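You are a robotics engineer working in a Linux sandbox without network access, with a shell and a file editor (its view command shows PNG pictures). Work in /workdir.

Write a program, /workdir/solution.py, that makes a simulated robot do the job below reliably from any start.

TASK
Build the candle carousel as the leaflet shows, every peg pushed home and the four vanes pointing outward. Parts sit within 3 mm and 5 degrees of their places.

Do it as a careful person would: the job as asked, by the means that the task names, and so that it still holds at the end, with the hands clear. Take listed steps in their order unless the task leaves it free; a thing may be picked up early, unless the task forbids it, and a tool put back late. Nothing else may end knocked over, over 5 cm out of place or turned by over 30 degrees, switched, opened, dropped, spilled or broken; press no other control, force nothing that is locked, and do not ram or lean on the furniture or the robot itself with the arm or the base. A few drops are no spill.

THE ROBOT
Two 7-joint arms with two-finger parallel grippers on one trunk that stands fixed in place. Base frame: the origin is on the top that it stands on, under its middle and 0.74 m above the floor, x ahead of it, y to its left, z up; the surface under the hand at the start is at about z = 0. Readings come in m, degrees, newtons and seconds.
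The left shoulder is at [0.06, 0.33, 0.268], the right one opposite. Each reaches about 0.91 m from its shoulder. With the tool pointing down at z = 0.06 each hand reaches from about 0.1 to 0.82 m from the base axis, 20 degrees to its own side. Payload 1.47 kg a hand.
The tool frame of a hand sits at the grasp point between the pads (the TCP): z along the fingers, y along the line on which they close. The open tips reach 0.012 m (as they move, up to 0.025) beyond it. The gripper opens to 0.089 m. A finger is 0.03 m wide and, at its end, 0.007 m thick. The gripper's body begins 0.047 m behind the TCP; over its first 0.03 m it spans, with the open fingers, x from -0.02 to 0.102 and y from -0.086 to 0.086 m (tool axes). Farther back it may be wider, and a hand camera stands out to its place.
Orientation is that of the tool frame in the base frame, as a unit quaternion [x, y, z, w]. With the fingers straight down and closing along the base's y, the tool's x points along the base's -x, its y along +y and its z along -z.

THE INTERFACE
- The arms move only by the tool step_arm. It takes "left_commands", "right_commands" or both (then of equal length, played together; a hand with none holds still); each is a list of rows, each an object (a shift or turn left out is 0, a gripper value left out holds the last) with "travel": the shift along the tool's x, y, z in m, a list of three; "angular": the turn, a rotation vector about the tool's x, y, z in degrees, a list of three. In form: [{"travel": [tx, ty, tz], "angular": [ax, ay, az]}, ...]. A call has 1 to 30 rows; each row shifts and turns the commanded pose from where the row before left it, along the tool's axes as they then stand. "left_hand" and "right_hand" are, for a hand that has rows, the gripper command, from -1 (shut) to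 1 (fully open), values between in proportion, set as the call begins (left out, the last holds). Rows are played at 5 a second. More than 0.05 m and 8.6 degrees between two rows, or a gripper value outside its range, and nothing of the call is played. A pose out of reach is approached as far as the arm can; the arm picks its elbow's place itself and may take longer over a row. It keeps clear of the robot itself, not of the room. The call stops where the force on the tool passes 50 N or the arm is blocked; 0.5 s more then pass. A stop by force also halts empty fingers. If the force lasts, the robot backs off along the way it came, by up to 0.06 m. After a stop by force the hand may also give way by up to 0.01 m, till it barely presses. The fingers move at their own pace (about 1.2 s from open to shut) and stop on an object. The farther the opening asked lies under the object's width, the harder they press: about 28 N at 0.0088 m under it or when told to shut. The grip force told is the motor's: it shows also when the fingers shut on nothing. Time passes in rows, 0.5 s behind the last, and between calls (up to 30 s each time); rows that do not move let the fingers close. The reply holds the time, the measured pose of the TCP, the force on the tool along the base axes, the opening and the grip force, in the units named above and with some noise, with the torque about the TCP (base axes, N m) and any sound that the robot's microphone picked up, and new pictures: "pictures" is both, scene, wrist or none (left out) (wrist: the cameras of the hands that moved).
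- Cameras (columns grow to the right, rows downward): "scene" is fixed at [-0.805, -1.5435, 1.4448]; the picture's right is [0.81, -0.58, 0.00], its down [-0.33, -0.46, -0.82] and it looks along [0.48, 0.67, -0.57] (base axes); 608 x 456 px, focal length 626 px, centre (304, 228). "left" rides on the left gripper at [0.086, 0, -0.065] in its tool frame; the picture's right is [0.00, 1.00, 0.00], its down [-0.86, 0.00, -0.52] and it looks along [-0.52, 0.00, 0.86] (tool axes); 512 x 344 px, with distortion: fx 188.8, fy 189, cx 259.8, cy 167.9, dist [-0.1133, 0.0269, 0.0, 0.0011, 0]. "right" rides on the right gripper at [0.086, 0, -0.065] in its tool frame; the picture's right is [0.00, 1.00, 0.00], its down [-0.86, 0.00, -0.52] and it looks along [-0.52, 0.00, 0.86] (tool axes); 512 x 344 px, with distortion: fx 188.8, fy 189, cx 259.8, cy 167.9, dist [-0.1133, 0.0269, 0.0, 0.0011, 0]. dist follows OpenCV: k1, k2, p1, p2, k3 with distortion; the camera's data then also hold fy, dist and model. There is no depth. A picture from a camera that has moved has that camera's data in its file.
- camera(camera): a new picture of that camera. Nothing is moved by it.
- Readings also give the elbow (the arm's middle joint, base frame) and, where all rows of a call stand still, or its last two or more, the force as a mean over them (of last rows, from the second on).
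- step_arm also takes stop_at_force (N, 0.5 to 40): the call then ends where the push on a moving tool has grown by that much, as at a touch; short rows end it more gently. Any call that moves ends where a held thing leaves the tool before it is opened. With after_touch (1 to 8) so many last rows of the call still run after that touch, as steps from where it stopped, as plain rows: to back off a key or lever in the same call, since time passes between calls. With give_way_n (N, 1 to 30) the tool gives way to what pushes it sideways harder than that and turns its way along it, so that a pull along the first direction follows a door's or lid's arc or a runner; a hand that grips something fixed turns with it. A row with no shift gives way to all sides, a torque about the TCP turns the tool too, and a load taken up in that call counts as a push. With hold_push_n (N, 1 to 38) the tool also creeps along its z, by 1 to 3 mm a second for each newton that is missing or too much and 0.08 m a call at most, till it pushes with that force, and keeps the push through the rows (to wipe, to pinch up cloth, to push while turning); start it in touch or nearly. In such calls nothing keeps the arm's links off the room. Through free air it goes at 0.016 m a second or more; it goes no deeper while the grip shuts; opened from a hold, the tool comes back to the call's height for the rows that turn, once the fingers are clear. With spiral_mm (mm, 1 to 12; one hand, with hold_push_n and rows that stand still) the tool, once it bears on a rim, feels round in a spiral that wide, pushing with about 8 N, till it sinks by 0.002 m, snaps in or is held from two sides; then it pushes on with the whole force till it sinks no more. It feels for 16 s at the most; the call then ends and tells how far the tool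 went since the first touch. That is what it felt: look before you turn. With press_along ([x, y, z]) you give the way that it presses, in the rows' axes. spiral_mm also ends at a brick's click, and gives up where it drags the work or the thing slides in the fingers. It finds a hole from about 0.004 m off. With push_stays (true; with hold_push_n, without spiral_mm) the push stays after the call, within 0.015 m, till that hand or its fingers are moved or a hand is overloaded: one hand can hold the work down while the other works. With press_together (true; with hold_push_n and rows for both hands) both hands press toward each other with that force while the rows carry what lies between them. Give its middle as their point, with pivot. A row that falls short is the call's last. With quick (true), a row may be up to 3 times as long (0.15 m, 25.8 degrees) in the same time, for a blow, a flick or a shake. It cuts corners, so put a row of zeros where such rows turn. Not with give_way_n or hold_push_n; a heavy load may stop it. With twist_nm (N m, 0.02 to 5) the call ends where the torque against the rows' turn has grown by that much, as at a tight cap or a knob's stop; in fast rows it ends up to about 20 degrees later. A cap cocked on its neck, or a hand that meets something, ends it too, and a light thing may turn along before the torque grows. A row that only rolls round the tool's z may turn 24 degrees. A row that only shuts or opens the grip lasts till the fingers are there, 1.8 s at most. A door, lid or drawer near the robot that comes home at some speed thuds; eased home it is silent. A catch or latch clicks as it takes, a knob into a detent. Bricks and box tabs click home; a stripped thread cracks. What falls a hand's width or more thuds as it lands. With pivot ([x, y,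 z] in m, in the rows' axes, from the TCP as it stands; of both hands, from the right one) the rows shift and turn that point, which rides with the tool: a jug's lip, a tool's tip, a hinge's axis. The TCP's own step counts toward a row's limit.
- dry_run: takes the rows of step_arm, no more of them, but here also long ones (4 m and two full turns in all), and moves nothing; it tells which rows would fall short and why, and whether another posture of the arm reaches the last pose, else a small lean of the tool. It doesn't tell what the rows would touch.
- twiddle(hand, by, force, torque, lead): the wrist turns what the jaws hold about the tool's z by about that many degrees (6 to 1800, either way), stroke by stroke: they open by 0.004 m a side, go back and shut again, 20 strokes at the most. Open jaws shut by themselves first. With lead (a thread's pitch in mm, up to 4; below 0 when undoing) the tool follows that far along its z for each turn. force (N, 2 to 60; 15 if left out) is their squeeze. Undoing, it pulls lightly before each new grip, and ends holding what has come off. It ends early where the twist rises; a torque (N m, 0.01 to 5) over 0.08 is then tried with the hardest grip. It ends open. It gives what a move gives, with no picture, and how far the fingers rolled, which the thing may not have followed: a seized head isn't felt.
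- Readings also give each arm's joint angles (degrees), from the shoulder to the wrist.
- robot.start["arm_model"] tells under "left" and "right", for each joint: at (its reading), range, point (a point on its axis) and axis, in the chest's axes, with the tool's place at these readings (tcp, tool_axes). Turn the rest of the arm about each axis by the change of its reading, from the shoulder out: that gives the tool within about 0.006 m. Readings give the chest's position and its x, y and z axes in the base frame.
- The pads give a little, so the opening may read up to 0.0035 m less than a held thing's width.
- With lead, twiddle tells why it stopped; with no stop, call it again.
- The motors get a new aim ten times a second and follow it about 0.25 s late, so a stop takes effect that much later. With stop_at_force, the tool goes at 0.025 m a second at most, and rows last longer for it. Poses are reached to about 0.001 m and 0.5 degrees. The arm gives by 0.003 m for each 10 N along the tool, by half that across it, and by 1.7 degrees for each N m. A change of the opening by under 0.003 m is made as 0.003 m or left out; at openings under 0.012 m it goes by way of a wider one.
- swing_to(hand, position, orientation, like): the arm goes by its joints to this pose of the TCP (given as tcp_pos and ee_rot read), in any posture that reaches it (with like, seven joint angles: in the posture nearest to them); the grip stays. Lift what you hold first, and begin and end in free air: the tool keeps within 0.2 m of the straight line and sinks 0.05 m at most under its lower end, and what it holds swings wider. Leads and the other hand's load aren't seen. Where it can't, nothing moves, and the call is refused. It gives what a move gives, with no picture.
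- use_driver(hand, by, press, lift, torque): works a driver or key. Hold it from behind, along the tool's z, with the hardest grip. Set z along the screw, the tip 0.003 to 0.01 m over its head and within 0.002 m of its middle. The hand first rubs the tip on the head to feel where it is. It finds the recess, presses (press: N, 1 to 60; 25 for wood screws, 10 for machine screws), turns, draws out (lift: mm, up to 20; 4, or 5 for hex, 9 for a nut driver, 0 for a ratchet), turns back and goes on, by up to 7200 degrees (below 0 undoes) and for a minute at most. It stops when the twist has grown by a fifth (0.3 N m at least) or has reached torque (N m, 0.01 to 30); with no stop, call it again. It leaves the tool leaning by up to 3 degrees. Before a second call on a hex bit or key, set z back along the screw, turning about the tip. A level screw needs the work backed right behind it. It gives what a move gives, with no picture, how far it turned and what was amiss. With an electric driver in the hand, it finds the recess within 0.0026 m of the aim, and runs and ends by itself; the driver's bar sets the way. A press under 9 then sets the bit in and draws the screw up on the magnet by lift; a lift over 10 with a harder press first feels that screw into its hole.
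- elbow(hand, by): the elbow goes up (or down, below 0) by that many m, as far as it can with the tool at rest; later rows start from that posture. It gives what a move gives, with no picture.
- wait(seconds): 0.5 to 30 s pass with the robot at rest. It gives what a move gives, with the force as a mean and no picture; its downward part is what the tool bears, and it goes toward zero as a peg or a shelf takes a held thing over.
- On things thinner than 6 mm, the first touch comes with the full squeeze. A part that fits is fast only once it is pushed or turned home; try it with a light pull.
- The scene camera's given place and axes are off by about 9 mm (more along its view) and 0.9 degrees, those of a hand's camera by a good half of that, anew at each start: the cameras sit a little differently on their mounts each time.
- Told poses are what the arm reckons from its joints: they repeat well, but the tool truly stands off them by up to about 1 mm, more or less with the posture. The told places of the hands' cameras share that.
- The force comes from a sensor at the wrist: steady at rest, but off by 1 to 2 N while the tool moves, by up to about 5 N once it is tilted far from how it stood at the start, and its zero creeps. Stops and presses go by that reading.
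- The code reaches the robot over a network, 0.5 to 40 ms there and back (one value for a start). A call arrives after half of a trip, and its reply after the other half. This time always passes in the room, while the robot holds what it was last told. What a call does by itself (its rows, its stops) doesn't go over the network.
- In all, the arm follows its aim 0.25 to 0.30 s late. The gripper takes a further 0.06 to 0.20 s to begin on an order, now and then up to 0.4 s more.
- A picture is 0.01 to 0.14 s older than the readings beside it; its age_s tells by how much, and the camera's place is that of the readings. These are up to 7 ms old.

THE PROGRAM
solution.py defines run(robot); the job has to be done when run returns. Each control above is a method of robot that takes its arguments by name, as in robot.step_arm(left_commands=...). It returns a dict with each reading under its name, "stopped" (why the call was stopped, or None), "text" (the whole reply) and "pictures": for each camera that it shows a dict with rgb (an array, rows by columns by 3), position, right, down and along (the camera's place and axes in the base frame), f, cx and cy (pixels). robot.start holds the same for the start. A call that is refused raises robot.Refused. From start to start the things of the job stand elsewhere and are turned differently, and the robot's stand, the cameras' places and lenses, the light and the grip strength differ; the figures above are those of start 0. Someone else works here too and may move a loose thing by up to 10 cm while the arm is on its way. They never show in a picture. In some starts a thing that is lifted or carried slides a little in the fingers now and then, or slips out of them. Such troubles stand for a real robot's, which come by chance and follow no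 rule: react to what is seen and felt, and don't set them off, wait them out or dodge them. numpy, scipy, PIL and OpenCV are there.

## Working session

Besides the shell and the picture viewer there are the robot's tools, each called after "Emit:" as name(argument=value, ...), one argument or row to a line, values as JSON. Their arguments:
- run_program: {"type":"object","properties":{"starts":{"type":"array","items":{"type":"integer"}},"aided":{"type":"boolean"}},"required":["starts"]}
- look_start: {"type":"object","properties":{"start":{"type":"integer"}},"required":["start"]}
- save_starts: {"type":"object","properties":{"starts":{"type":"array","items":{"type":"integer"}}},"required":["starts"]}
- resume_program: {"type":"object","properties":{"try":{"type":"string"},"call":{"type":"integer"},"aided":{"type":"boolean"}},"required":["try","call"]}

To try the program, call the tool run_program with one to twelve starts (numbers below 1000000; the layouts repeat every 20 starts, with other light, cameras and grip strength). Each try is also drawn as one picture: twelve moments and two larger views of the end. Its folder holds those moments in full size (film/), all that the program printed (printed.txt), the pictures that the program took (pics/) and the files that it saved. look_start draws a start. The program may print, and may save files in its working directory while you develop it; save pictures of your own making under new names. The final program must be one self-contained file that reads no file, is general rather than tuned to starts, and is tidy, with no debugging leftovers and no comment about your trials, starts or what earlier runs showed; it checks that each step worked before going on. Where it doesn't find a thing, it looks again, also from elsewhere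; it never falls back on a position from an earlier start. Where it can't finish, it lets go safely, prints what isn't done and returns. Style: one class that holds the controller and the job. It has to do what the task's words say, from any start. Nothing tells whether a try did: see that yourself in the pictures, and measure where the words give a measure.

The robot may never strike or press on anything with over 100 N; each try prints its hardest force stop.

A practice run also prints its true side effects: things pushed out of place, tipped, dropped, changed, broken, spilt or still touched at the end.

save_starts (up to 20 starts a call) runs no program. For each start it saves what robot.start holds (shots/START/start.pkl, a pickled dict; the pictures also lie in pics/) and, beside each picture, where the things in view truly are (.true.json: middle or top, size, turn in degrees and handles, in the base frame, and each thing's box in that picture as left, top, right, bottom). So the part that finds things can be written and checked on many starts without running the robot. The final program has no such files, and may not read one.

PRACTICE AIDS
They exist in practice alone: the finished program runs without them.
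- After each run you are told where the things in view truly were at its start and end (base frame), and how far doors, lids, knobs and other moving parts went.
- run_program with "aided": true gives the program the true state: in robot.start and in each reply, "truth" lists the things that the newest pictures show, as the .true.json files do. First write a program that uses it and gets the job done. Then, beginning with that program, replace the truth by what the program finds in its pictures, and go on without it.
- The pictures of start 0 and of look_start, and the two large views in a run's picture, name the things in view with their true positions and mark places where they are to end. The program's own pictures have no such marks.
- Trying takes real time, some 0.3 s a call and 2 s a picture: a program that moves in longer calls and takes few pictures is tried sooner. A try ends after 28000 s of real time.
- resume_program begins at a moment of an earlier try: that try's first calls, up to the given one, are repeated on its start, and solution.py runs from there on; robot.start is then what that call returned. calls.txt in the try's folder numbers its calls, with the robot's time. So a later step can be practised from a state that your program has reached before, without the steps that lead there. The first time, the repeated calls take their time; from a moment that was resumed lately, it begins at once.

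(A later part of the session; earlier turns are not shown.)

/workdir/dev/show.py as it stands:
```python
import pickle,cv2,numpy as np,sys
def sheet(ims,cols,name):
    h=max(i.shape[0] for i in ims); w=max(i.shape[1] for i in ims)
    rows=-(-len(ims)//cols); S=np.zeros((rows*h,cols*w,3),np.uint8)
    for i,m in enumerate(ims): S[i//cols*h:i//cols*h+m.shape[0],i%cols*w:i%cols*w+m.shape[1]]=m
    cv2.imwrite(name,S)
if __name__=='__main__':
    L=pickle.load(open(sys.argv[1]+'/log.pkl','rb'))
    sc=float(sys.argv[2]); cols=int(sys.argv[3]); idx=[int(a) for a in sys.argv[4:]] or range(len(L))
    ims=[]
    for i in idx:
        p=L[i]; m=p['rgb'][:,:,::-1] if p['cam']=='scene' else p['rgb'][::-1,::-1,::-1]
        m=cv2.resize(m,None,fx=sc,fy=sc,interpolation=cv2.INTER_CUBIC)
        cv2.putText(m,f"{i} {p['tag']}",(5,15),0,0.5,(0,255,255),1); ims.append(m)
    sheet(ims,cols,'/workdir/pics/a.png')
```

View /workdir/pics/a.png

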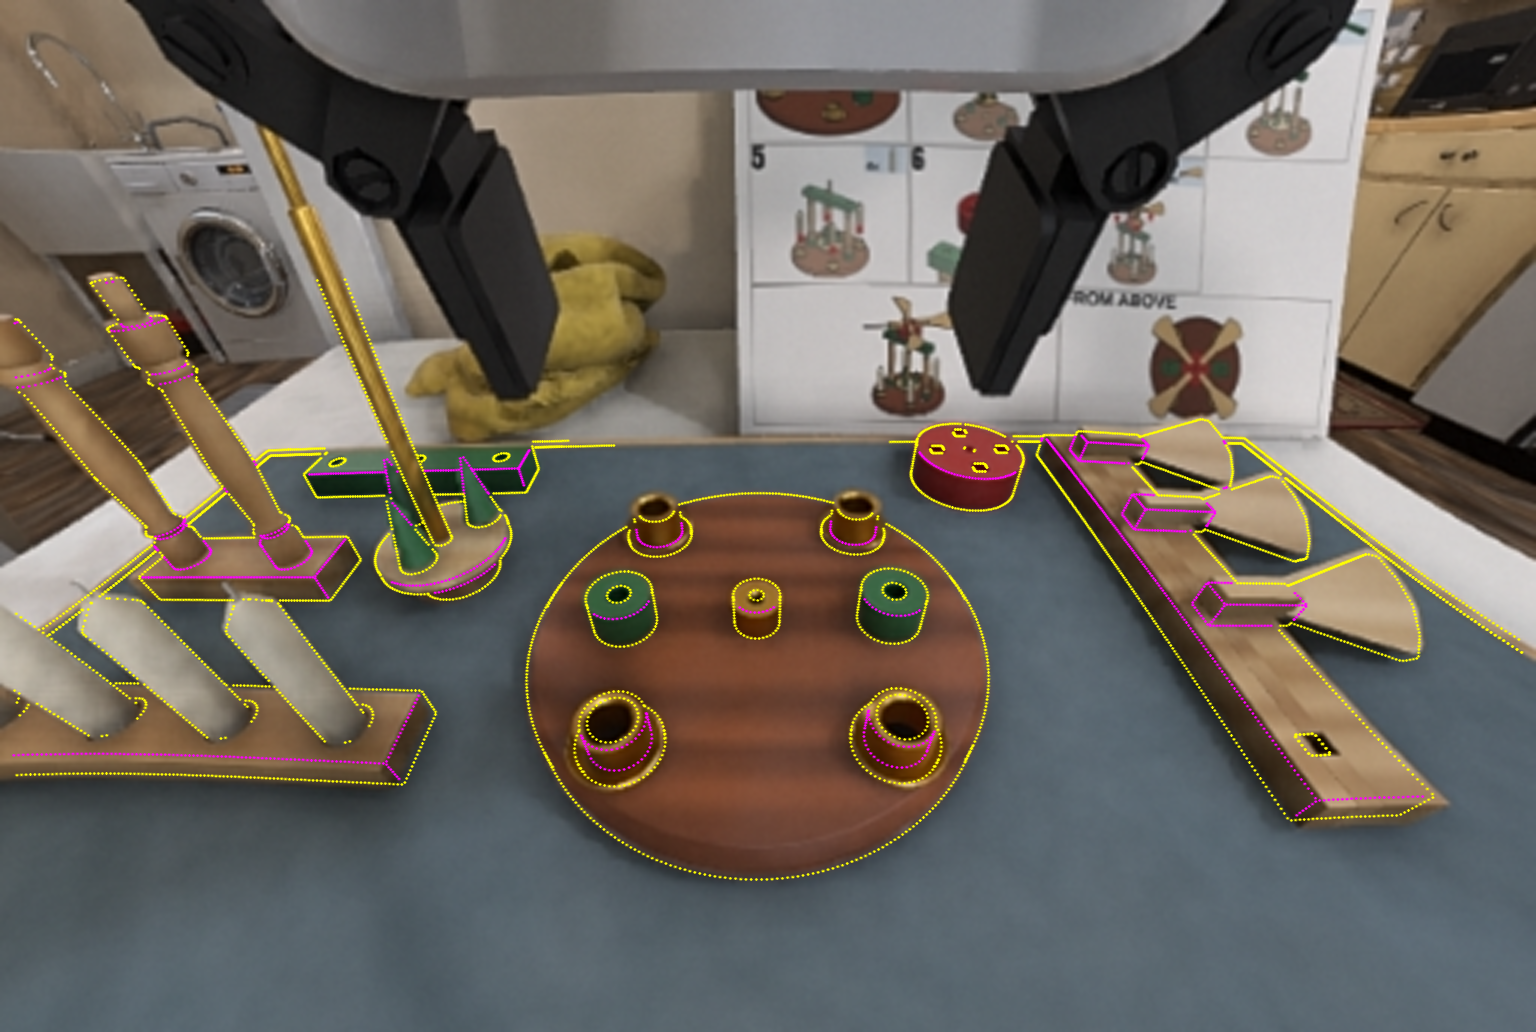

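```bash
cd /workdir; ls; ls dev src runs; cat src/a_head.py src/b_model.py
```

```text
dev
pics
runs
shots
solution.py
src
start0
tab.py
dev:
__pycache__
ba.py
e1.py
e2.py
e3.py
e4.py
e5.py
e6.py
geo.py
kit.py
lab.py
shapes.py
show.py
t1.py
t2.py

runs:
002_start1
003_start1
004_start9
005_start5
006_start5
007_start5
008_start5

src:
a_head.py
b_model.py
c_parts.py
d_see.py
"""Builds the candle carousel with the two hand cameras and the wrist force sensors.

Every part is a small model of convex solids.  A model is found in the pictures by colour and
then fitted to their edges; the same fit calibrates the cameras and measures how a part sits
in the fingers.  Lengths are in millimetres, angles in degrees, poses are 4 x 4 matrices.
"""
import itertools
from types import SimpleNamespace as Record

import cv2
import numpy as np
from scipy import ndimage
from scipy.spatial import ConvexHull
from scipy.spatial.transform import Rotation


# ------------------------------------------------------------------ poses

def shift(x=0.0, y=0.0, z=0.0):
    pose = np.eye(4)
    pose[:3, 3] = x, y, z
    return pose


def turn(axis, degrees):
    """Rotation about 'x', 'y', 'z' or about a unit vector."""
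    if isinstance(axis, str):
        axis = np.eye(3)["xyz".index(axis)]
    pose = np.eye(4)
    pose[:3, :3] = cv2.Rodrigues(np.radians(degrees) * np.asarray(axis, float))[0]
    return pose


def from_twist(twist):
    """Pose from a shift and a rotation vector."""
    pose = turn(twist[3:], 1.0)
    pose[:3, 3] = twist[:3]
    return pose


def to_twist(pose):
    return np.r_[pose[:3, 3], Rotation.from_matrix(pose[:3, :3]).as_rotvec(degrees=True)]


def inverse(pose):
    result = np.eye(4)
    result[:3, :3] = pose[:3, :3].T
    result[:3, 3] = -pose[:3, :3].T @ pose[:3, 3]
    return result


def carry(pose, points):
    return np.asarray(points, float) @ pose[:3, :3].T + pose[:3, 3]


def unit(vectors):
    return vectors / np.maximum(np.linalg.norm(vectors, axis=-1, keepdims=True), 1e-9)


def heading(vector):
    return np.degrees(np.arctan2(vector[1], vector[0]))


def wrap(angle, period=360.0):
    return (angle + period / 2) % period - period / 2


def lean(pose):
    """Angle between a pose's z axis and the vertical."""
    return np.degrees(np.arccos(np.clip(pose[2, 2], -1, 1)))


# ------------------------------------------------------------------ models

UNKNOWN, TABLE, FELT, WOOD, BROWN, GREEN, RED, BRASS, WAX, HOLE, STEEL, HAND = range(12)
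SPACING = 1.5


def turned(profile, stuff, at=(0, 0)):
    """Cones about an upright axis through the (radius, height) pairs of a profile."""
    return [Record(cone=(*at, z0, z1, r0, r1), stuff=stuff)
            for (r0, z0), (r1, z1) in zip(profile, profile[1:]) if z1 > z0]


def disc(radius, low, high, stuff, at=(0, 0)):
    return turned([(radius, low), (radius, high)], stuff, at)


def block(xs, ys, zs, stuff):
    return [Record(corners=np.array(list(itertools.product(xs, ys, zs)), float), stuff=stuff)]


def round_hole(radius, z, at=(0, 0)):
    return disc(radius, z - 0.03, z + 0.03, HOLE, at)


def square_hole(half, z, at):
    return block((at[0] - half, at[0] + half), (at[1] - half, at[1] + half), (z - 0.03, z + 0.03), HOLE)


def faces_and_edges(corners):
    hull = ConvexHull(corners)
    edges = {tuple(sorted(np.delete(face, k)))
             for i, face in enumerate(hull.simplices) for k, j in enumerate(hull.neighbors[i])
             if hull.equations[i, :3] @ hull.equations[j, :3] < 0.9999}
    return np.unique(hull.equations.round(6), axis=0), sorted(edges)


def model(*groups, spacing=SPACING):
    """Joins solids into a model with samples along all lines that can show as edges."""
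    solids = [solid for group in groups for solid in group]
    cones = [solid for solid in solids if hasattr(solid, "cone")]
    flats = [solid for solid in solids if hasattr(solid, "corners")]
    points, tangents, flanks, planes, balls, rims = [], [], [], [], [], set()

    def stations(length):
        count = max(1, round(length / spacing))
        return (np.arange(count) + 0.5) / count

    for solid in cones:
        x, y, z0, z1, r0, r1 = solid.cone
        balls.append([x, y, (z0 + z1) / 2, np.hypot(max(r0, r1), (z1 - z0) / 2)])
        thin = z1 - z0 < 0.1
        for radius, z in ((r0, z0), (r1, z1))[thin:]:
            if radius > 1 and (x, y, radius, z) not in rims:
                rims.add((x, y, radius, z))
                angle = 2 * np.pi * stations(2 * np.pi * radius)
                cos, sin = np.cos(angle), np.sin(angle)
                points.append(np.c_[x + radius * cos, y + radius * sin, z + 0 * cos])
                tangents.append(np.c_[-sin, cos, 0 * cos])
        if not thin:
            flanks += [(x, y, z0 + s * (z1 - z0), r0 + s * (r1 - r0), (r1 - r0) / (z1 - z0))
                       for s in stations(z1 - z0)]
    for solid in flats:
        faces, edges = faces_and_edges(solid.corners)
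        planes.append(faces)
        middle = solid.corners.mean(0)
        balls.append([*middle, np.linalg.norm(solid.corners - middle, axis=1).max()])
        for a, b in (solid.corners[list(edge)] for edge in edges):
            if np.linalg.norm(b - a) > 1:
                along = stations(np.linalg.norm(b - a))[:, None]
                points.append(a + along * (b - a))
                tangents.append(unit(b - a) + 0 * along)
    points = np.vstack(points)
    middle = (points.min(0) + points.max(0)) / 2
    return Record(cones=[solid.cone for solid in cones], planes=planes, balls=np.array(balls),
                  stuff=[solid.stuff for solid in cones + flats], points=points,
                  tangents=np.vstack(tangents), flanks=np.array(flanks).reshape(-1, 5), middle=middle,
                  radius=np.linalg.norm(points - middle, axis=1).max() + 2)


def hit_cone(cone, eye, rays):
    """Depths at which rays enter a cone, and the normals there."""
    x, y, z0, z1, r0, r1 = cone
    slope = (r1 - r0) / (z1 - z0)
    ex, ey, radius = eye[0] - x, eye[1] - y, r0 + slope * (eye[2] - z0)
    a = rays[:, 0] ** 2 + rays[:, 1] ** 2 - (slope * rays[:, 2]) ** 2
    b = ex * rays[:, 0] + ey * rays[:, 1] - slope * radius * rays[:, 2]
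    with np.errstate(all="ignore"):
        side = (-b - np.sqrt(b * b - a * (ex * ex + ey * ey - radius * radius))) / a
        height = eye[2] + side * rays[:, 2]
        side = np.where((height >= z0) & (height <= z1) & (side > 0), side, np.inf)
        down = rays[:, 2] < 0
        cap = (np.where(down, z1, z0) - eye[2]) / rays[:, 2]
        on_cap = np.hypot(ex + cap * rays[:, 0], ey + cap * rays[:, 1]) <= np.where(down, r1, r0)
        cap = np.where(on_cap & (cap > 0), cap, np.inf)
    depth = np.minimum(side, cap)
    reach = np.where(np.isfinite(depth), depth, 0)[:, None]
    normal = unit(np.c_[unit([ex, ey] + reach * rays[:, :2]), np.full(len(rays), -slope)])
    normal[cap < side] = np.outer(np.where(down, 1, -1), [0, 0, 1])[cap < side]
    return depth, normal


def hit_planes(planes, eye, rays):
    """Depths at which rays enter a convex solid with flat faces, and the normals there."""
    rate = rays @ planes[:, :3].T
    rate[np.abs(rate) < 1e-12] = 1e-12
    depth = -(planes[:, :3] @ eye + planes[:, 3]) / rate
    entry = np.where(rate < 0, depth, -np.inf)
    near, far = entry.max(1), np.where(rate > 0, depth, np.inf).min(1)
    return np.where((near <= far) & (near > 0), near, np.inf), planes[entry.argmax(1), :3]


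def cast(placed, rays):
    """What rays from a camera meet first; placed holds (model, pose in the camera's frame)."""
    hit = Record(depth=np.full(len(rays), np.inf), owner=np.full(len(rays), -1),
                 stuff=np.full(len(rays), UNKNOWN), normal=np.zeros((len(rays), 3)))

    def through(ball, radius, directions):
        return np.flatnonzero(directions @ ball > np.sqrt(ball @ ball - radius ** 2)
                              if ball @ ball > radius ** 2 else np.ones(len(directions), bool))

    for owner, (shape, pose) in enumerate(placed):
        close = through(carry(pose, shape.middle), shape.radius, rays)
        if not len(close):
            continue
        eye, local = inverse(pose)[:3, 3], rays[close] @ pose[:3, :3]
        for k, solid in enumerate(shape.cones + shape.planes):
            some = through(shape.balls[k, :3] - eye, shape.balls[k, 3], local)
            if len(some):
                depth, normal = (hit_cone if k < len(shape.cones) else hit_planes)(solid, eye, local[some])
                first = depth < hit.depth[close[some]]
                index = close[some[first]]
                hit.depth[index], hit.owner[index], hit.stuff[index] = depth[first], owner, shape.stuff[k]
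                hit.normal[index] = normal[first] @ pose[:3, :3].T
    return hit


def outline(shape, eye):
    """Edge samples of a model with the outlines that its cones show to an eye."""
    x, y, z, radius, slope = shape.flanks.T
    away = np.hypot(eye[0] - x, eye[1] - y)
    cos = (radius + slope * (eye[2] - z)) / np.maximum(away, 1e-6)
    seen = np.abs(cos) < 1
    points, tangents = [shape.points], [shape.tangents]
    for side in (-1, 1):
        angle = np.arctan2(eye[1] - y, eye[0] - x) + side * np.arccos(np.clip(cos, -1, 1))
        points.append(np.c_[x + radius * np.cos(angle), y + radius * np.sin(angle), z][seen])
        tangents.append(unit(np.c_[slope * np.cos(angle), slope * np.sin(angle), 1 + 0 * z])[seen])
    return np.vstack(points), np.vstack(tangents)
```

```bash
cd /workdir; cat src/c_parts.py src/d_see.py; cat dev/lab.py dev/shapes.py dev/t2.py
```

```text
# ------------------------------------------------------------------ the kit and the hand

MOUNT = shift(86, 0, -65) @ turn("y", -31.13) @ turn("z", 90)
MOUNT_SPREAD = (4, 4, 12, 0.7, 0.7, 0.7)


def finger_reach(opening):
    """How far the fingertips stand beyond the TCP."""
    return 25.0 - 13.0 * (max(opening, 0) / 89.0) ** 2.3


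FINGER = model(block((-15.5, 15.5), (0, 8), (-18, 0.5), HAND), block((-15.5, 15.5), (0, 14), (-48, -18), HAND),
               block((-19, 19), (3, 25), (-62, -36), HAND), block((-19, 19), (15, 42), (-80, -46), HAND))
PALM = model(block((-38, 38), (-60, 60), (-120, -47), HAND))


def hand_solids(opening):
    tip = shift(0, opening / 2, finger_reach(opening))
    return [(FINGER, tip), (FINGER, turn("z", 180) @ tip), (PALM, np.eye(4))]


# ------------------------------------------------------------------ pictures

def project(view, points):
    """Pixels of points in the camera's frame; far outside the picture for those out of view."""
    fx, fy, cx, cy, k1, k2, p1, p2, k3 = view.lens
    depth = np.maximum(points[..., 2], 1e-3)
    a, b = np.clip(points[..., 0] / depth, -4, 4), np.clip(points[..., 1] / depth, -4, 4)
    r = a * a + b * b
    gain = 1 + r * (k1 + r * (k2 + r * k3))
    pixels = np.stack([fx * (a * gain + 2 * p1 * a * b + p2 * (r + 2 * a * a)) + cx,
                       fy * (b * gain + p1 * (r + 2 * b * b) + 2 * p2 * a * b) + cy], -1)
    pixels[points[..., 2] < 5] = -1e4
    return pixels


def within(view, pixels, border=2):
    height, width = view.image.shape[:2]
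    return ((pixels > border) & (pixels < [width - 1 - border, height - 1 - border])).all(-1)


def sample(image, pixels, how=cv2.INTER_LINEAR):
    """Values of an image at an array of pixels."""
    flat = pixels.reshape(-1, 2).astype(np.float32)
    padded = np.resize(flat, (len(flat) // 1024 + 1, 1024, 2))
    values = cv2.remap(image, padded, None, how, borderMode=cv2.BORDER_REPLICATE)
    return values.reshape(-1, *image.shape[2:])[:len(flat)].reshape(*pixels.shape[:-1], *image.shape[2:])


def camera_pose(view):
    return view.tool @ view.slack @ view.camera.mount


def in_camera(view, thing):
    """Pose of a thing in a view's camera frame; a held thing's pose is kept in the tool's frame."""
    return inverse(view.camera.mount if thing.held else camera_pose(view)) @ thing.pose


def staged(view, things):
    return [(thing.model, in_camera(view, thing)) for thing in things] + \
           [(shape, inverse(view.camera.mount) @ pose) for shape, pose in hand_solids(view.opening)]


def visible_edges(view, things, owner, most=900):
    """Edge samples of things[owner] that a view shows, with the stuff on their two sides."""
    placed = staged(view, things)
    shape, pose = placed[owner]
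    local, tangents = outline(shape, inverse(pose)[:3, 3])
    points, tangents = carry(pose, local), tangents @ pose[:3, :3].T
    pixels = project(view, points)
    pitch = np.linalg.norm(project(view, points + SPACING * tangents) - pixels, axis=1)
    keep = np.flatnonzero(within(view, pixels, 4) & (pitch > 0.2))
    keep = keep[cast(placed, unit(points[keep])).depth > np.linalg.norm(points[keep], axis=1) - 0.5]
    points, tangents = points[keep], tangents[keep]
    reach = np.linalg.norm(points, axis=1)
    across = unit(np.cross(tangents, points)) * (points[:, 2:] ** 2 / reach[:, None] / view.lens[0])
    a, b, wide_a, wide_b = (cast(placed, unit(points + k * across)) for k in (-0.4, 0.4, -2.0, 2.0))
    step = np.abs(np.minimum(a.depth, 1e4) - np.minimum(b.depth, 1e4)) > 6
    crease = (a.normal * b.normal).sum(1) < 0.6
    good = ((a.owner == owner) | (b.owner == owner)) & ((a.stuff != b.stuff) | step | crease)
    for side in (wide_a, wide_b):
        good &= (side.stuff != HAND) | (side.depth > reach + 3)
    good &= (a.stuff == wide_a.stuff) & (b.stuff == wide_b.stuff)
    weight = np.minimum(pitch[keep] / 2, 1) * np.where(a.stuff != b.stuff, 1, np.where(step, 0.4, 0.2))
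    good = np.flatnonzero(good)
    stride = len(good) // most + 1
    good = good[::stride]
    return Record(points=local[keep[good]], tangents=tangents[good] @ pose[:3, :3],
                  across=across[good] @ pose[:3, :3], weight=np.minimum(weight[good] * stride, 1),
                  sides=np.c_[a.stuff, b.stuff][good], own=np.c_[a.owner, b.owner][good] == owner)


def edge_frames(view, pose, edges):
    """Camera points, pixels and picture normals of edge samples at a pose."""
    points = carry(pose, edges.points)
    pixels = project(view, points)
    along = unit(project(view, points + 0.1 * edges.tangents @ pose[:3, :3].T) - pixels)
    normals = np.c_[-along[:, 1], along[:, 0]]
    across = project(view, points + edges.across @ pose[:3, :3].T) - pixels
    return points, pixels, normals * np.sign((normals * across).sum(1))[:, None]


def find_edges(view, pixels, normals, edges, reach):
    """Offset along each normal to the best step between the expected colours, and its quality."""
    offsets = np.arange(-np.ceil(reach) - 2, np.ceil(reach) + 2.1, 0.5)
    line = pixels[:, None] + offsets[:, None] * normals[:, None]
    along = np.c_[-normals[:, 1], normals[:, 0]][:, None]
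    profile = sum(sample(view.image, line + k * along, cv2.INTER_CUBIC) for k in (-0.8, 0, 0.8)) / 3
    change = (profile[:, 4:-2] - profile[:, 2:-4]) / (profile[:, 3:-3].mean(2, keepdims=True) + 0.15)
    grey = change.mean(2)
    strength = np.sqrt(grey ** 2 + 4 * ((change - grey[..., None]) ** 2).mean(2))
    before, here, after = strength[:, :-2], strength[:, 1:-1], strength[:, 2:]
    offsets = offsets[4:-4]
    quality = ((here >= before) & (here > after)) * here ** 2 / (here ** 2 + 0.05 ** 2)
    if view.looks is not None:
        rows = np.arange(len(pixels))
        looks = sample(view.looks, line, cv2.INTER_NEAREST)
        first, second = (looks[rows, :, edges.sides[:, k]] for k in (0, 1))
        match = (0.1 + 0.9 * first[:, :-8]) * (0.1 + 0.9 * second[:, 8:])
        swapped = np.maximum(first[:, 8:] - first[:, :-8], 0) * edges.own[:, :1] + \
            np.maximum(second[:, :-8] - second[:, 8:], 0) * edges.own[:, 1:]
        quality *= np.sqrt(match) * np.maximum(1 - swapped, 0.05)
    rank = quality * here ** 0.3 * np.exp(-(offsets / reach) ** 2)
    best = np.arange(len(pixels)), rank.argmax(1)
    bend = np.minimum(before[best] - 2 * here[best] + after[best], -1e-9)
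    return offsets[best[1]] + 0.25 * np.clip((before[best] - after[best]) / bend, -1, 1), quality[best]


def fit(views, things, free, reaches=(4, 2.5, 1.5), cameras=(), slack=None):
    """Moves the things in free (and the mounts of cameras) till their edges lie on the pictures'.

    A free thing is drawn toward its prior pose with the spreads that it carries (along and about
    its own axes, or the parent's where it is upright).  Each gets a score: the share of its
    visible edges that was found.
    """
    slots = [(thing, "pose", thing.prior, thing.spread) for thing in free]
    slots += [(camera, "mount", MOUNT, MOUNT_SPREAD) for camera in cameras]
    slots += [(view, "slack", np.eye(4), slack) for view in views if slack is not None]
    column = {id(slot[0]): 6 * k for k, slot in enumerate(slots)}
    stiffness = np.concatenate([np.asarray(slot[3], float) ** -2 for slot in slots])
    owners = [k for k, thing in enumerate(things) if id(thing) in column]
    for reach in reaches:
        pairs = [(view, things[k], visible_edges(view, things, k)) for view in views for k in owners]
        pairs = [pair for pair in pairs if len(pair[2].points) > 3]
        for _ in range(2):
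            marks = []
            for view, thing, edges in pairs:
                _, pixels, normals = edge_frames(view, in_camera(view, thing), edges)
                offset, quality = find_edges(view, pixels, normals, edges, reach)
                marks.append((pixels + offset[:, None] * normals, normals, quality))
            for softness in (reach / 2, reach / 3):
                hessian = np.diag(stiffness)
                pull = -stiffness * np.concatenate([to_twist(inverse(prior) @ getattr(holder, key))
                                                    for holder, key, prior, _ in slots])
                tally = {id(thing): np.zeros(2) for thing in free}
                for (view, thing, edges), (targets, normals, quality) in zip(pairs, marks):
                    pose = in_camera(view, thing)
                    points = carry(pose, edges.points)
                    pixels = project(view, points)
                    error = ((targets - pixels) * normals).sum(1)
                    slope = np.stack([((project(view, points + 0.01 * axis) - pixels) * normals).sum(1) / 0.01
                                      for axis in np.eye(3)], 1)
                    frames = [(thing, pose, 1), (view.camera, np.eye(4), -1)]
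                    frames += [] if thing.held else [(view, inverse(view.camera.mount), -1)]
                    frames = [frame for frame in frames if id(frame[0]) in column]
                    jacobian = np.hstack([sign * np.c_[slope @ frame[:3, :3], np.radians(
                        np.cross(points - frame[:3, 3], slope) @ frame[:3, :3])] for _, frame, sign in frames])
                    index = np.concatenate([column[id(frame[0])] + np.arange(6) for frame in frames])
                    weight = edges.weight * quality / (1 + (error / softness) ** 2) ** 2
                    hessian[np.ix_(index, index)] += jacobian.T @ (jacobian * weight[:, None])
                    pull[index] += jacobian.T @ (weight * error)
                    tally[id(thing)] += edges.weight @ (quality / (1 + (error / 0.9) ** 4)), edges.weight.sum()
                move = np.linalg.solve(hessian, pull).reshape(-1, 6)
                for (holder, key, _, _), twist in zip(slots, move):
                    setattr(holder, key, getattr(holder, key) @ from_twist(twist))
    for thing in free:
        found, thing.shown = tally[id(thing)]
        thing.score = found / max(thing.shown, 10)


import os; os.environ['OMP_NUM_THREADS']='1'; os.environ['OPENBLAS_NUM_THREADS']='1'
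import pickle,glob,time,json,sys
for f in sorted(glob.glob('/workdir/src/[a-f]*.py')): exec(compile(open(f).read(),f,'exec'))
from show import sheet
np.set_printoptions(precision=2,suppress=True,linewidth=170)
def load(run): return pickle.load(open('/workdir/runs/'+run+'/log.pkl','rb'))
def camrec(x=None):
    m=MOUNT.copy()
    if x is not None: m=shift(*x[:3])@m@from_twist(np.r_[0,0,0,x[3:]])
    return Record(mount=m)
def raw_view(p,cam):
    u,_,v=np.linalg.svd(np.array([p['right'],p['down'],p['along']]).T); T=np.eye(4); T[:3,:3]=u@v; T[:3,3]=np.array(p['position'])*1000
    return Record(image=p['rgb'].astype(np.float32)/255,rgb=p['rgb'],lens=(p['f'],p['fy'],p['cx'],p['cy'],*p['dist']),tool=T@inverse(MOUNT),slack=np.eye(4),camera=cam,opening=1000*p.get('width',.089),looks=None)
def th(m,pose,spread=(5,5,.01,.01,.01,5),held=False): return Record(model=m,pose=pose,prior=pose.copy(),spread=spread,held=held)
COL=[(128,128,128),(255,255,255),(255,128,0),(0,255,255),(255,0,255),(0,255,0),(0,0,255),(0,200,255),(255,255,0),(255,0,128),(200,200,200),(50,50,50)]
def overlay(view,things,s=3,box=None,only=None,flip=True):
    m=cv2.resize(view.rgb[:,:,::-1],None,fx=s,fy=s,interpolation=cv2.INTER_CUBIC); allp=[]
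    for k,t in enumerate(things):
        if only is not None and not any(t is o for o in only): continue
        e=visible_edges(view,things,k,5000)
        if not len(e.points): continue
        px=project(view,carry(in_camera(view,t),e.points)); allp.append(px)
        for p,w in zip(px,e.sides): cv2.circle(m,tuple(np.int32(((p+.5)*s-.5)*16)),12,(0,255,255) if w[0]!=w[1] else (255,0,255),-1,cv2.LINE_AA,4)
    if box=='auto' and allp:
        p=np.vstack(allp); box=(*np.maximum(p.min(0)-12,0),*(p.max(0)+12))
    if box is not None and box!='auto': b=np.int32(np.array(box)*s); m=m[b[1]:b[3],b[0]:b[2]]
    return m[::-1,::-1].copy() if flip else m
from lab import *
G=dict(
base=dict(R=86,R2=83,zb=1,h1=12,h=16,sx=50,sr=12,sh=31,hr=4.3,br=8.5,bh=30,bhr=2.6,cx=43,cy=51,fr=14,fh=18,cr=10,ch=30,chr=7.6),
board=dict(X=150,Y=330,rim=7,h=12,vx0=-93,vx1=127,vy0=-208,vy1=-170,vh=26,hy=-183,hx=-75,hh=3.8,cx0=-74,cx1=-46,cy0=120,cy1=295,ch=26,chr=7.6,px0=11,px1=39,py0=197,py1=288,ph=27,phr=4.3,sr=18,sh=27,shr=2.6),
yoke=dict(X=64,Y=12,h=16,hx=50,hr=4.3,cr=4.4),
hub=dict(R=28.5,h=20,hx=18,hh=3.7,cr=2.8),
pillar=dict(pr=4,cr=8,c1=27,nr=5.5,n1=30.5,br=7.5,b1=33.5,mr=5.5,m1=37,yr=7.5,y1=64,m2=101,b2=104.5,n2=107.5,c2=111),
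spindle=dict(pr=2,d0=16,d1=21,R=29,rr=4,sh=155,tr=2.5,tx=20,t0=26,t1=58,trr=7.5),
candle=dict(r=7,h=68,r2=2,h2=74),
vane=dict(x0=-4.5,x1=33,w=6,h=12,p=3.3,pl=13,roll=30,bz=6,t=1.2,rw=7,ax=80,aw=22.5,bx=85,bw=21.5,cx=90,cw=12,dx=92.5))
def build(n,g,**kw):
    g=Record(**g)
    if n=='base':
        P=[turned([(g.R,g.zb),(g.R,g.h1),(g.R2,g.h)],BROWN),disc(g.br,g.h,g.bh,BRASS),round_hole(g.bhr,g.bh)]
        for s in(-1,1):
            P+=[disc(g.sr,g.h,g.sh,GREEN,(s*g.sx,0)),round_hole(g.hr,g.sh,(s*g.sx,0))]
            for t in(-1,1): a=(s*g.cx,t*g.cy); P+=[disc(g.fr,g.h,g.fh,BRASS,a),disc(g.cr,g.fh,g.ch,BRASS,a),round_hole(g.chr,g.ch,a)]
    if n=='board':
        P=[block((-g.X,g.X),(-g.Y,g.Y),(0,g.h-.05),WOOD),block((-g.X+g.rim,g.X-g.rim),(-g.Y+g.rim,g.Y-g.rim),(g.h-.1,g.h),FELT),
           block((g.vx0,g.vx1),(g.vy0,g.vy1),(g.h,g.vh),WOOD),block((g.cx0,g.cx1),(g.cy0,g.cy1),(g.h,g.ch),WOOD),block((g.px0,g.px1),(g.py0,g.py1),(g.h,g.ph),WOOD),disc(g.sr,g.h,g.sh,WOOD,(30,140)),round_hole(g.shr,g.sh,(30,140))]
        P+=[square_hole(g.hh,g.vh,(g.hx+60*i,g.hy)) for i in range(4)]+[round_hole(g.chr,g.ch,(-60,140+45*i)) for i in range(4)]+[round_hole(g.phr,g.ph,(25,215+55*i)) for i in range(2)]
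    if n=='yoke': P=[block((-g.X,g.X),(-g.Y,g.Y),(0,g.h),GREEN),round_hole(g.cr,g.h),round_hole(g.hr,g.h,(g.hx,0)),round_hole(g.hr,g.h,(-g.hx,0))]
    if n=='hub': P=[disc(g.R,0,g.h,RED),round_hole(g.cr,g.h)]+[square_hole(g.hh,g.h,a) for a in((g.hx,0),(0,g.hx),(-g.hx,0),(0,-g.hx))]
    if n=='pillar': P=[turned([(g.pr,0),(g.pr,14),(g.cr,14),(g.cr,g.c1),(g.nr,g.n1),(g.br,g.b1),(g.mr,g.m1),(g.yr,g.y1),(g.mr,g.m2),(g.br,g.b2),(g.nr,g.n2),(g.cr,g.c2),(g.cr,124),(g.pr,124),(g.pr,138)],WOOD)]
    if n=='spindle':
        P=[disc(g.pr,0,g.d0,STEEL),disc(g.R,g.d0,g.d1,WOOD),disc(g.rr,g.d1,g.sh,BRASS),disc(g.tr,g.sh,180,BRASS)]
        P+=[turned([(g.trr,g.t0),(0.5,g.t1)],GREEN,(g.tx*np.cos(a),g.tx*np.sin(a))) for a in np.radians([30,150,270])]
    if n=='candle': P=[turned([(g.r,0),(g.r,g.h),(g.r2,g.h2)],WAX)]
    if n=='vane':
        o=[(g.x1,g.rw),(g.ax,g.aw),(g.bx,g.bw),(g.cx,g.cw)]; o=o+[(g.dx,0)]+[(x,-y) for x,y in o[::-1]]
        c=carry(shift(z=g.bz)@turn('x',g.roll),[(x,y,z) for x,y in o for z in(-g.t,g.t)])
        P=[block((g.x0,g.x1),(-g.w,g.w),(0,g.h),WOOD),block((-g.p,g.p),(-g.p,g.p),(-g.pl,0),WOOD),[Record(corners=c,stuff=WOOD)]]
    return model(*P,**kw)
if os.path.exists('/workdir/dev/G.json'): 
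    for k,v in json.load(open('/workdir/dev/G.json')).items(): G[k].update({a:b for a,b in v.items() if a in G[k]})
M={n:build(n,g) for n,g in G.items()}
def nominal(o=(340,25)):
    B=shift(*o,0); Z=turn('z',-90)
    T=dict(board=th(M['board'],B),base=th(M['base'],B@shift(-15,0,12)@Z),spindle=th(M['spindle'],B@shift(30,140,12)@Z,(2,2,1,1,1,30)),yoke=th(M['yoke'],B@shift(105,190,12)@Z),hub=th(M['hub'],B@shift(100,-115,12)@Z))
    for i in range(2): T['pillar%d'%i]=th(M['pillar'],B@shift(25,215+55*i,13),(1,1,.01,1,1,.01))
    for i in range(4): T['candle%d'%i]=th(M['candle'],B@shift(-60,140+45*i,12),(1,1,.01,1,1,.01))
    for i in range(1,4): T['vane%d'%i]=th(M['vane'],B@shift(-75+60*i,-183,27)@Z@turn('y',3),(1,1,2,2,4,2))
    return T
from shapes import *
L=load('005_start5'); cam=camrec([8.6,.25,-6.8,.1,.05,.6]); V=[raw_view(L[i],cam) for i in range(11)]
T=nominal(); TT=list(T.values())
t=time.time(); fit(V,TT,[T['board'],T['base'],T['hub'],T['yoke']],cameras=[cam],reaches=(3,2)); print(time.time()-t,to_twist(inverse(MOUNT)@cam.mount))
for k in('board','base','hub','yoke'): print(k,to_twist(T[k].pose),T[k].score)
cv2.imwrite('../pics/a.png',overlay(V[7],TT))
```

```bash
cd /workdir; cat dev/kit.py; cat dev/show.py; cat tab.py | head -40
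```

```text
import numpy as np, cv2, time, pickle, os, sys
from scipy.spatial.transform import Rotation as Rot
np.set_printoptions(precision=4, suppress=True, linewidth=160)
def Rz(d): return Rot.from_euler('z',d,degrees=True).as_matrix()
def Ry(d): return Rot.from_euler('y',d,degrees=True).as_matrix()
def Rx(d): return Rot.from_euler('x',d,degrees=True).as_matrix()
DOWN=np.diag([-1.,1,-1])
CAM=np.array([0.086,0,-0.065])
class Kit:
    def __init__(s,robot):
        s.r=robot; s.last=robot.start; s.st=dict(robot.start); s.log=[]
    def upd(s,rep):
        s.last=rep; s.st.update(rep)
        if 'joint' in rep['text']: s.st['mtext']=rep['text']
        return rep
    def pose(s,h):
        return np.array(s.st[h+'_tcp_pos'],float), Rot.from_quat(s.st[h+'_ee_rot']).as_matrix()
    def rows(s,p0,R0,p1,R1,step=0.04,ang=8.0):
        rv=Rot.from_matrix(R0.T@R1).as_rotvec(degrees=True)
        n=int(max(1,np.ceil(np.linalg.norm(p1-p0)/step),np.ceil(np.linalg.norm(rv)/ang)))
        out=[];R=R0
        for i in range(n):
            out.append({'travel':(R.T@(p1-p0)/n).tolist(),'angular':(rv/n).tolist()})
            R=R@Rot.from_rotvec(rv/n,degrees=True).as_matrix()
        return out
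    def move(s,h,p,R=None,grip=None,step=0.04,ang=8.0,hold=0,**kw):
        p0,R0=s.pose(h); R=R0 if R is None else R
        rows=s.rows(p0,R0,np.array(p,float),R,step,ang)+[{'travel':[0,0,0]}]*hold
        for i in range(0,len(rows),30):
            a={h+'_commands':rows[i:i+30]}
            if grip is not None: a[h+'_hand']=grip
            rep=s.upd(s.r.step_arm(**a,**kw))
            if rep['stopped']: print('STOP',rep['stopped']); break
        p1,R1=s.pose(h)
        if not kw and (np.linalg.norm(p1-p)>0.004 or Rot.from_matrix(R1.T@R).magnitude()>0.02): print('SHORT',h,np.array(p),p1,s.notes(rep),s.st[h+'_joint angles'] if h+'_joint angles' in s.st else '')
        return rep
    def notes(s,rep):
        keep=[]
        for l in rep['text'].split('\n'):
            if l.split(':')[0].split('_')[0] in('left','right','t') or 'joints allow' in l or l.startswith(('chest','pictures')): continue
            keep.append(l)
        return ' | '.join(keep)
    def grip(s,h,w):
        return s.upd(s.r.step_arm(**{h+'_commands':[{'travel':[0,0,0]}],h+'_hand':float(np.clip(w/0.089*2-1,-1,1))}))
    def pic(s,c,tag=''):
        rep=s.upd(s.r.camera(camera=c)); p=dict(rep['pictures'][c]); p['cam']=c; p['tag']=tag
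        if c!='scene':
            p['tcp'],p['R']=s.pose(c); p['width']=s.st[c+'_gripper_width']
        p['truth']=rep.get('truth'); p['text']=s.st.get('mtext'); s.log.append(p); return p
    def save(s): pickle.dump(s.log,open('log.pkl','wb'))
    def view(s,h,cam_pos,R,tag=''):
        s.move(h,np.array(cam_pos)-R@CAM,R); return s.pic(h,tag)
    def aim(s,h,target,dist,yaw=0,pitch=0,tag='',safe=None,off=0):
        """tool = Rz(yaw) Ry(-pitch) DOWN; the target on the camera's axis (off: degrees away from the fingers)"""
        R=Rz(yaw)@Ry(-pitch)@DOWN
        a=np.radians(31.1-off)
        d=R@np.array([-np.sin(a),0,np.cos(a)])
        p=np.array(target)-d*dist-R@CAM
        if safe:
            p0,R0=s.pose(h)
            s.move(h,[p0[0],p0[1],max(safe,p0[2])]); s.move(h,[p[0],p[1],max(safe,p[2])],R)
        s.move(h,p,R,hold=1); return s.pic(h,tag)
    def go(s,h,p,yaw,pitch=0,**kw):
        """move with the yaw unwrapped inside the wrist's range"""
        p0,R0=s.pose(h); sg=1 if h=='left' else -1
        y0=np.degrees(np.arctan2(-R0[0,1],R0[1,1])); y0=sg*((sg*y0+45)%360-45)
        n=int(abs(yaw-y0)//120)+1
        for i in range(1,n+1):
            r=s.move(h,p0+(np.array(p)-p0)*i/n,Rz(y0+(yaw-y0)*i/n)@Ry(-pitch)@DOWN,**kw)
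        return r
    def fine(s,h,p,R=None):
        if R is None: R=s.pose(h)[1]
        return s.move(h,p,R,step=0.01,ang=2,hold=2)
    def say(s,h,tag=''):
        print(tag,'t',s.st['t'],'p',np.array(s.st[h+'_tcp_pos'])*1000,'F',s.st[h+'_ft_force'],'M',s.st[h+'_moment'],'w',s.st[h+'_gripper_width'],s.notes(s.last).split('joints allow')[0][:300])
    def tell(s,name):
        for t in s.last.get('truth') or []:
            if name in t['name']: print('   ',t['name'],t['centre'],t['yaw'],t['tilt'],t['foot_top_z'])
    def probe(s,h,n,d,fmax=35):
        for i in range(n):
            R=s.pose(h)[1]
            s.upd(s.r.step_arm(**{h+'_commands':[{'travel':(R.T@[0,0,-d]).tolist()}]+[{'travel':[0,0,0]}]*2})); s.say(h)
            if s.st[h+'_ft_force'][2]>fmax or s.last['stopped']: break
    def dz(s,h,d,n=1,hold=2,**kw):
        R=s.pose(h)[1]
        s.upd(s.r.step_arm(**{h+'_commands':[{'travel':(R.T@[0,0,d/n]).tolist()}]*n+[{'travel':[0,0,0]}]*hold},**kw)); s.say(h)
    def down(s,h,n,d,fmax=15):
        t=0
        for i in range(n):
            s.dz(h,-d); t+=d
            if s.st[h+'_ft_force'][2]>fmax or s.last['stopped']: break
        return t
    def pick(s,h,p,yaw,name,w=0.035,pitch=0,top=0.33):
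        R=Rz(yaw)@Ry(-pitch)@DOWN
        s.go(h,[p[0],p[1],top],yaw,pitch); s.grip(h,w); s.move(h,[p[0],p[1],p[2]+0.04],R); s.fine(h,p,R); s.fine(h,p,R); s.pic(h,'open'); s.grip(h,0); s.say(h,'grip')
        s.move(h,np.array(p)+[0,0,0.02],step=0.005); s.say(h,'lift'); s.move(h,[p[0],p[1],top]); s.pic(h,name); s.tell(name)
import pickle,cv2,numpy as np,sys
def sheet(ims,cols,name):
    h=max(i.shape[0] for i in ims); w=max(i.shape[1] for i in ims)
    rows=-(-len(ims)//cols); S=np.zeros((rows*h,cols*w,3),np.uint8)
    for i,m in enumerate(ims): S[i//cols*h:i//cols*h+m.shape[0],i%cols*w:i%cols*w+m.shape[1]]=m
    cv2.imwrite(name,S)
if __name__=='__main__':
    L=pickle.load(open(sys.argv[1]+'/log.pkl','rb'))
    sc=float(sys.argv[2]); cols=int(sys.argv[3]); idx=[int(a) for a in sys.argv[4:]] or range(len(L))
    ims=[]
    for i in idx:
        p=L[i]; m=p['rgb'][:,:,::-1] if p['cam']=='scene' else p['rgb'][::-1,::-1,::-1]
        m=cv2.resize(m,None,fx=sc,fy=sc,interpolation=cv2.INTER_CUBIC)
        cv2.putText(m,f"{i} {p['tag']}",(5,15),0,0.5,(0,255,255),1); ims.append(m)
    sheet(ims,cols,'/workdir/pics/a.png')
import json,pickle
def things(s):
    out={}
    for c in ('scene','left','right'):
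        for t in json.load(open(f'shots/{s}/pics/000_{c}.true.json'))['things']:
            out[(t['name'],tuple(t['centre']))]=t
    return list(out.values())
if __name__=='__main__':
  for s in range(20):
    T=things(s)
    sp=[t for t in T if 'spindle' in t['name']][0]['centre']
    print('==',s)
    from collections import defaultdict
    g=defaultdict(list)
    for t in T:
        g[t['name']].append('(%d,%d,%d|%s,%s)'%(*[round(1000*c) for c in t['centre']],int(t.get('yaw') or 0),t.get('tilt')))
    print('  ','; '.join(k.split()[-1]+' '+' '.join(v) for k,v in g.items()))
```

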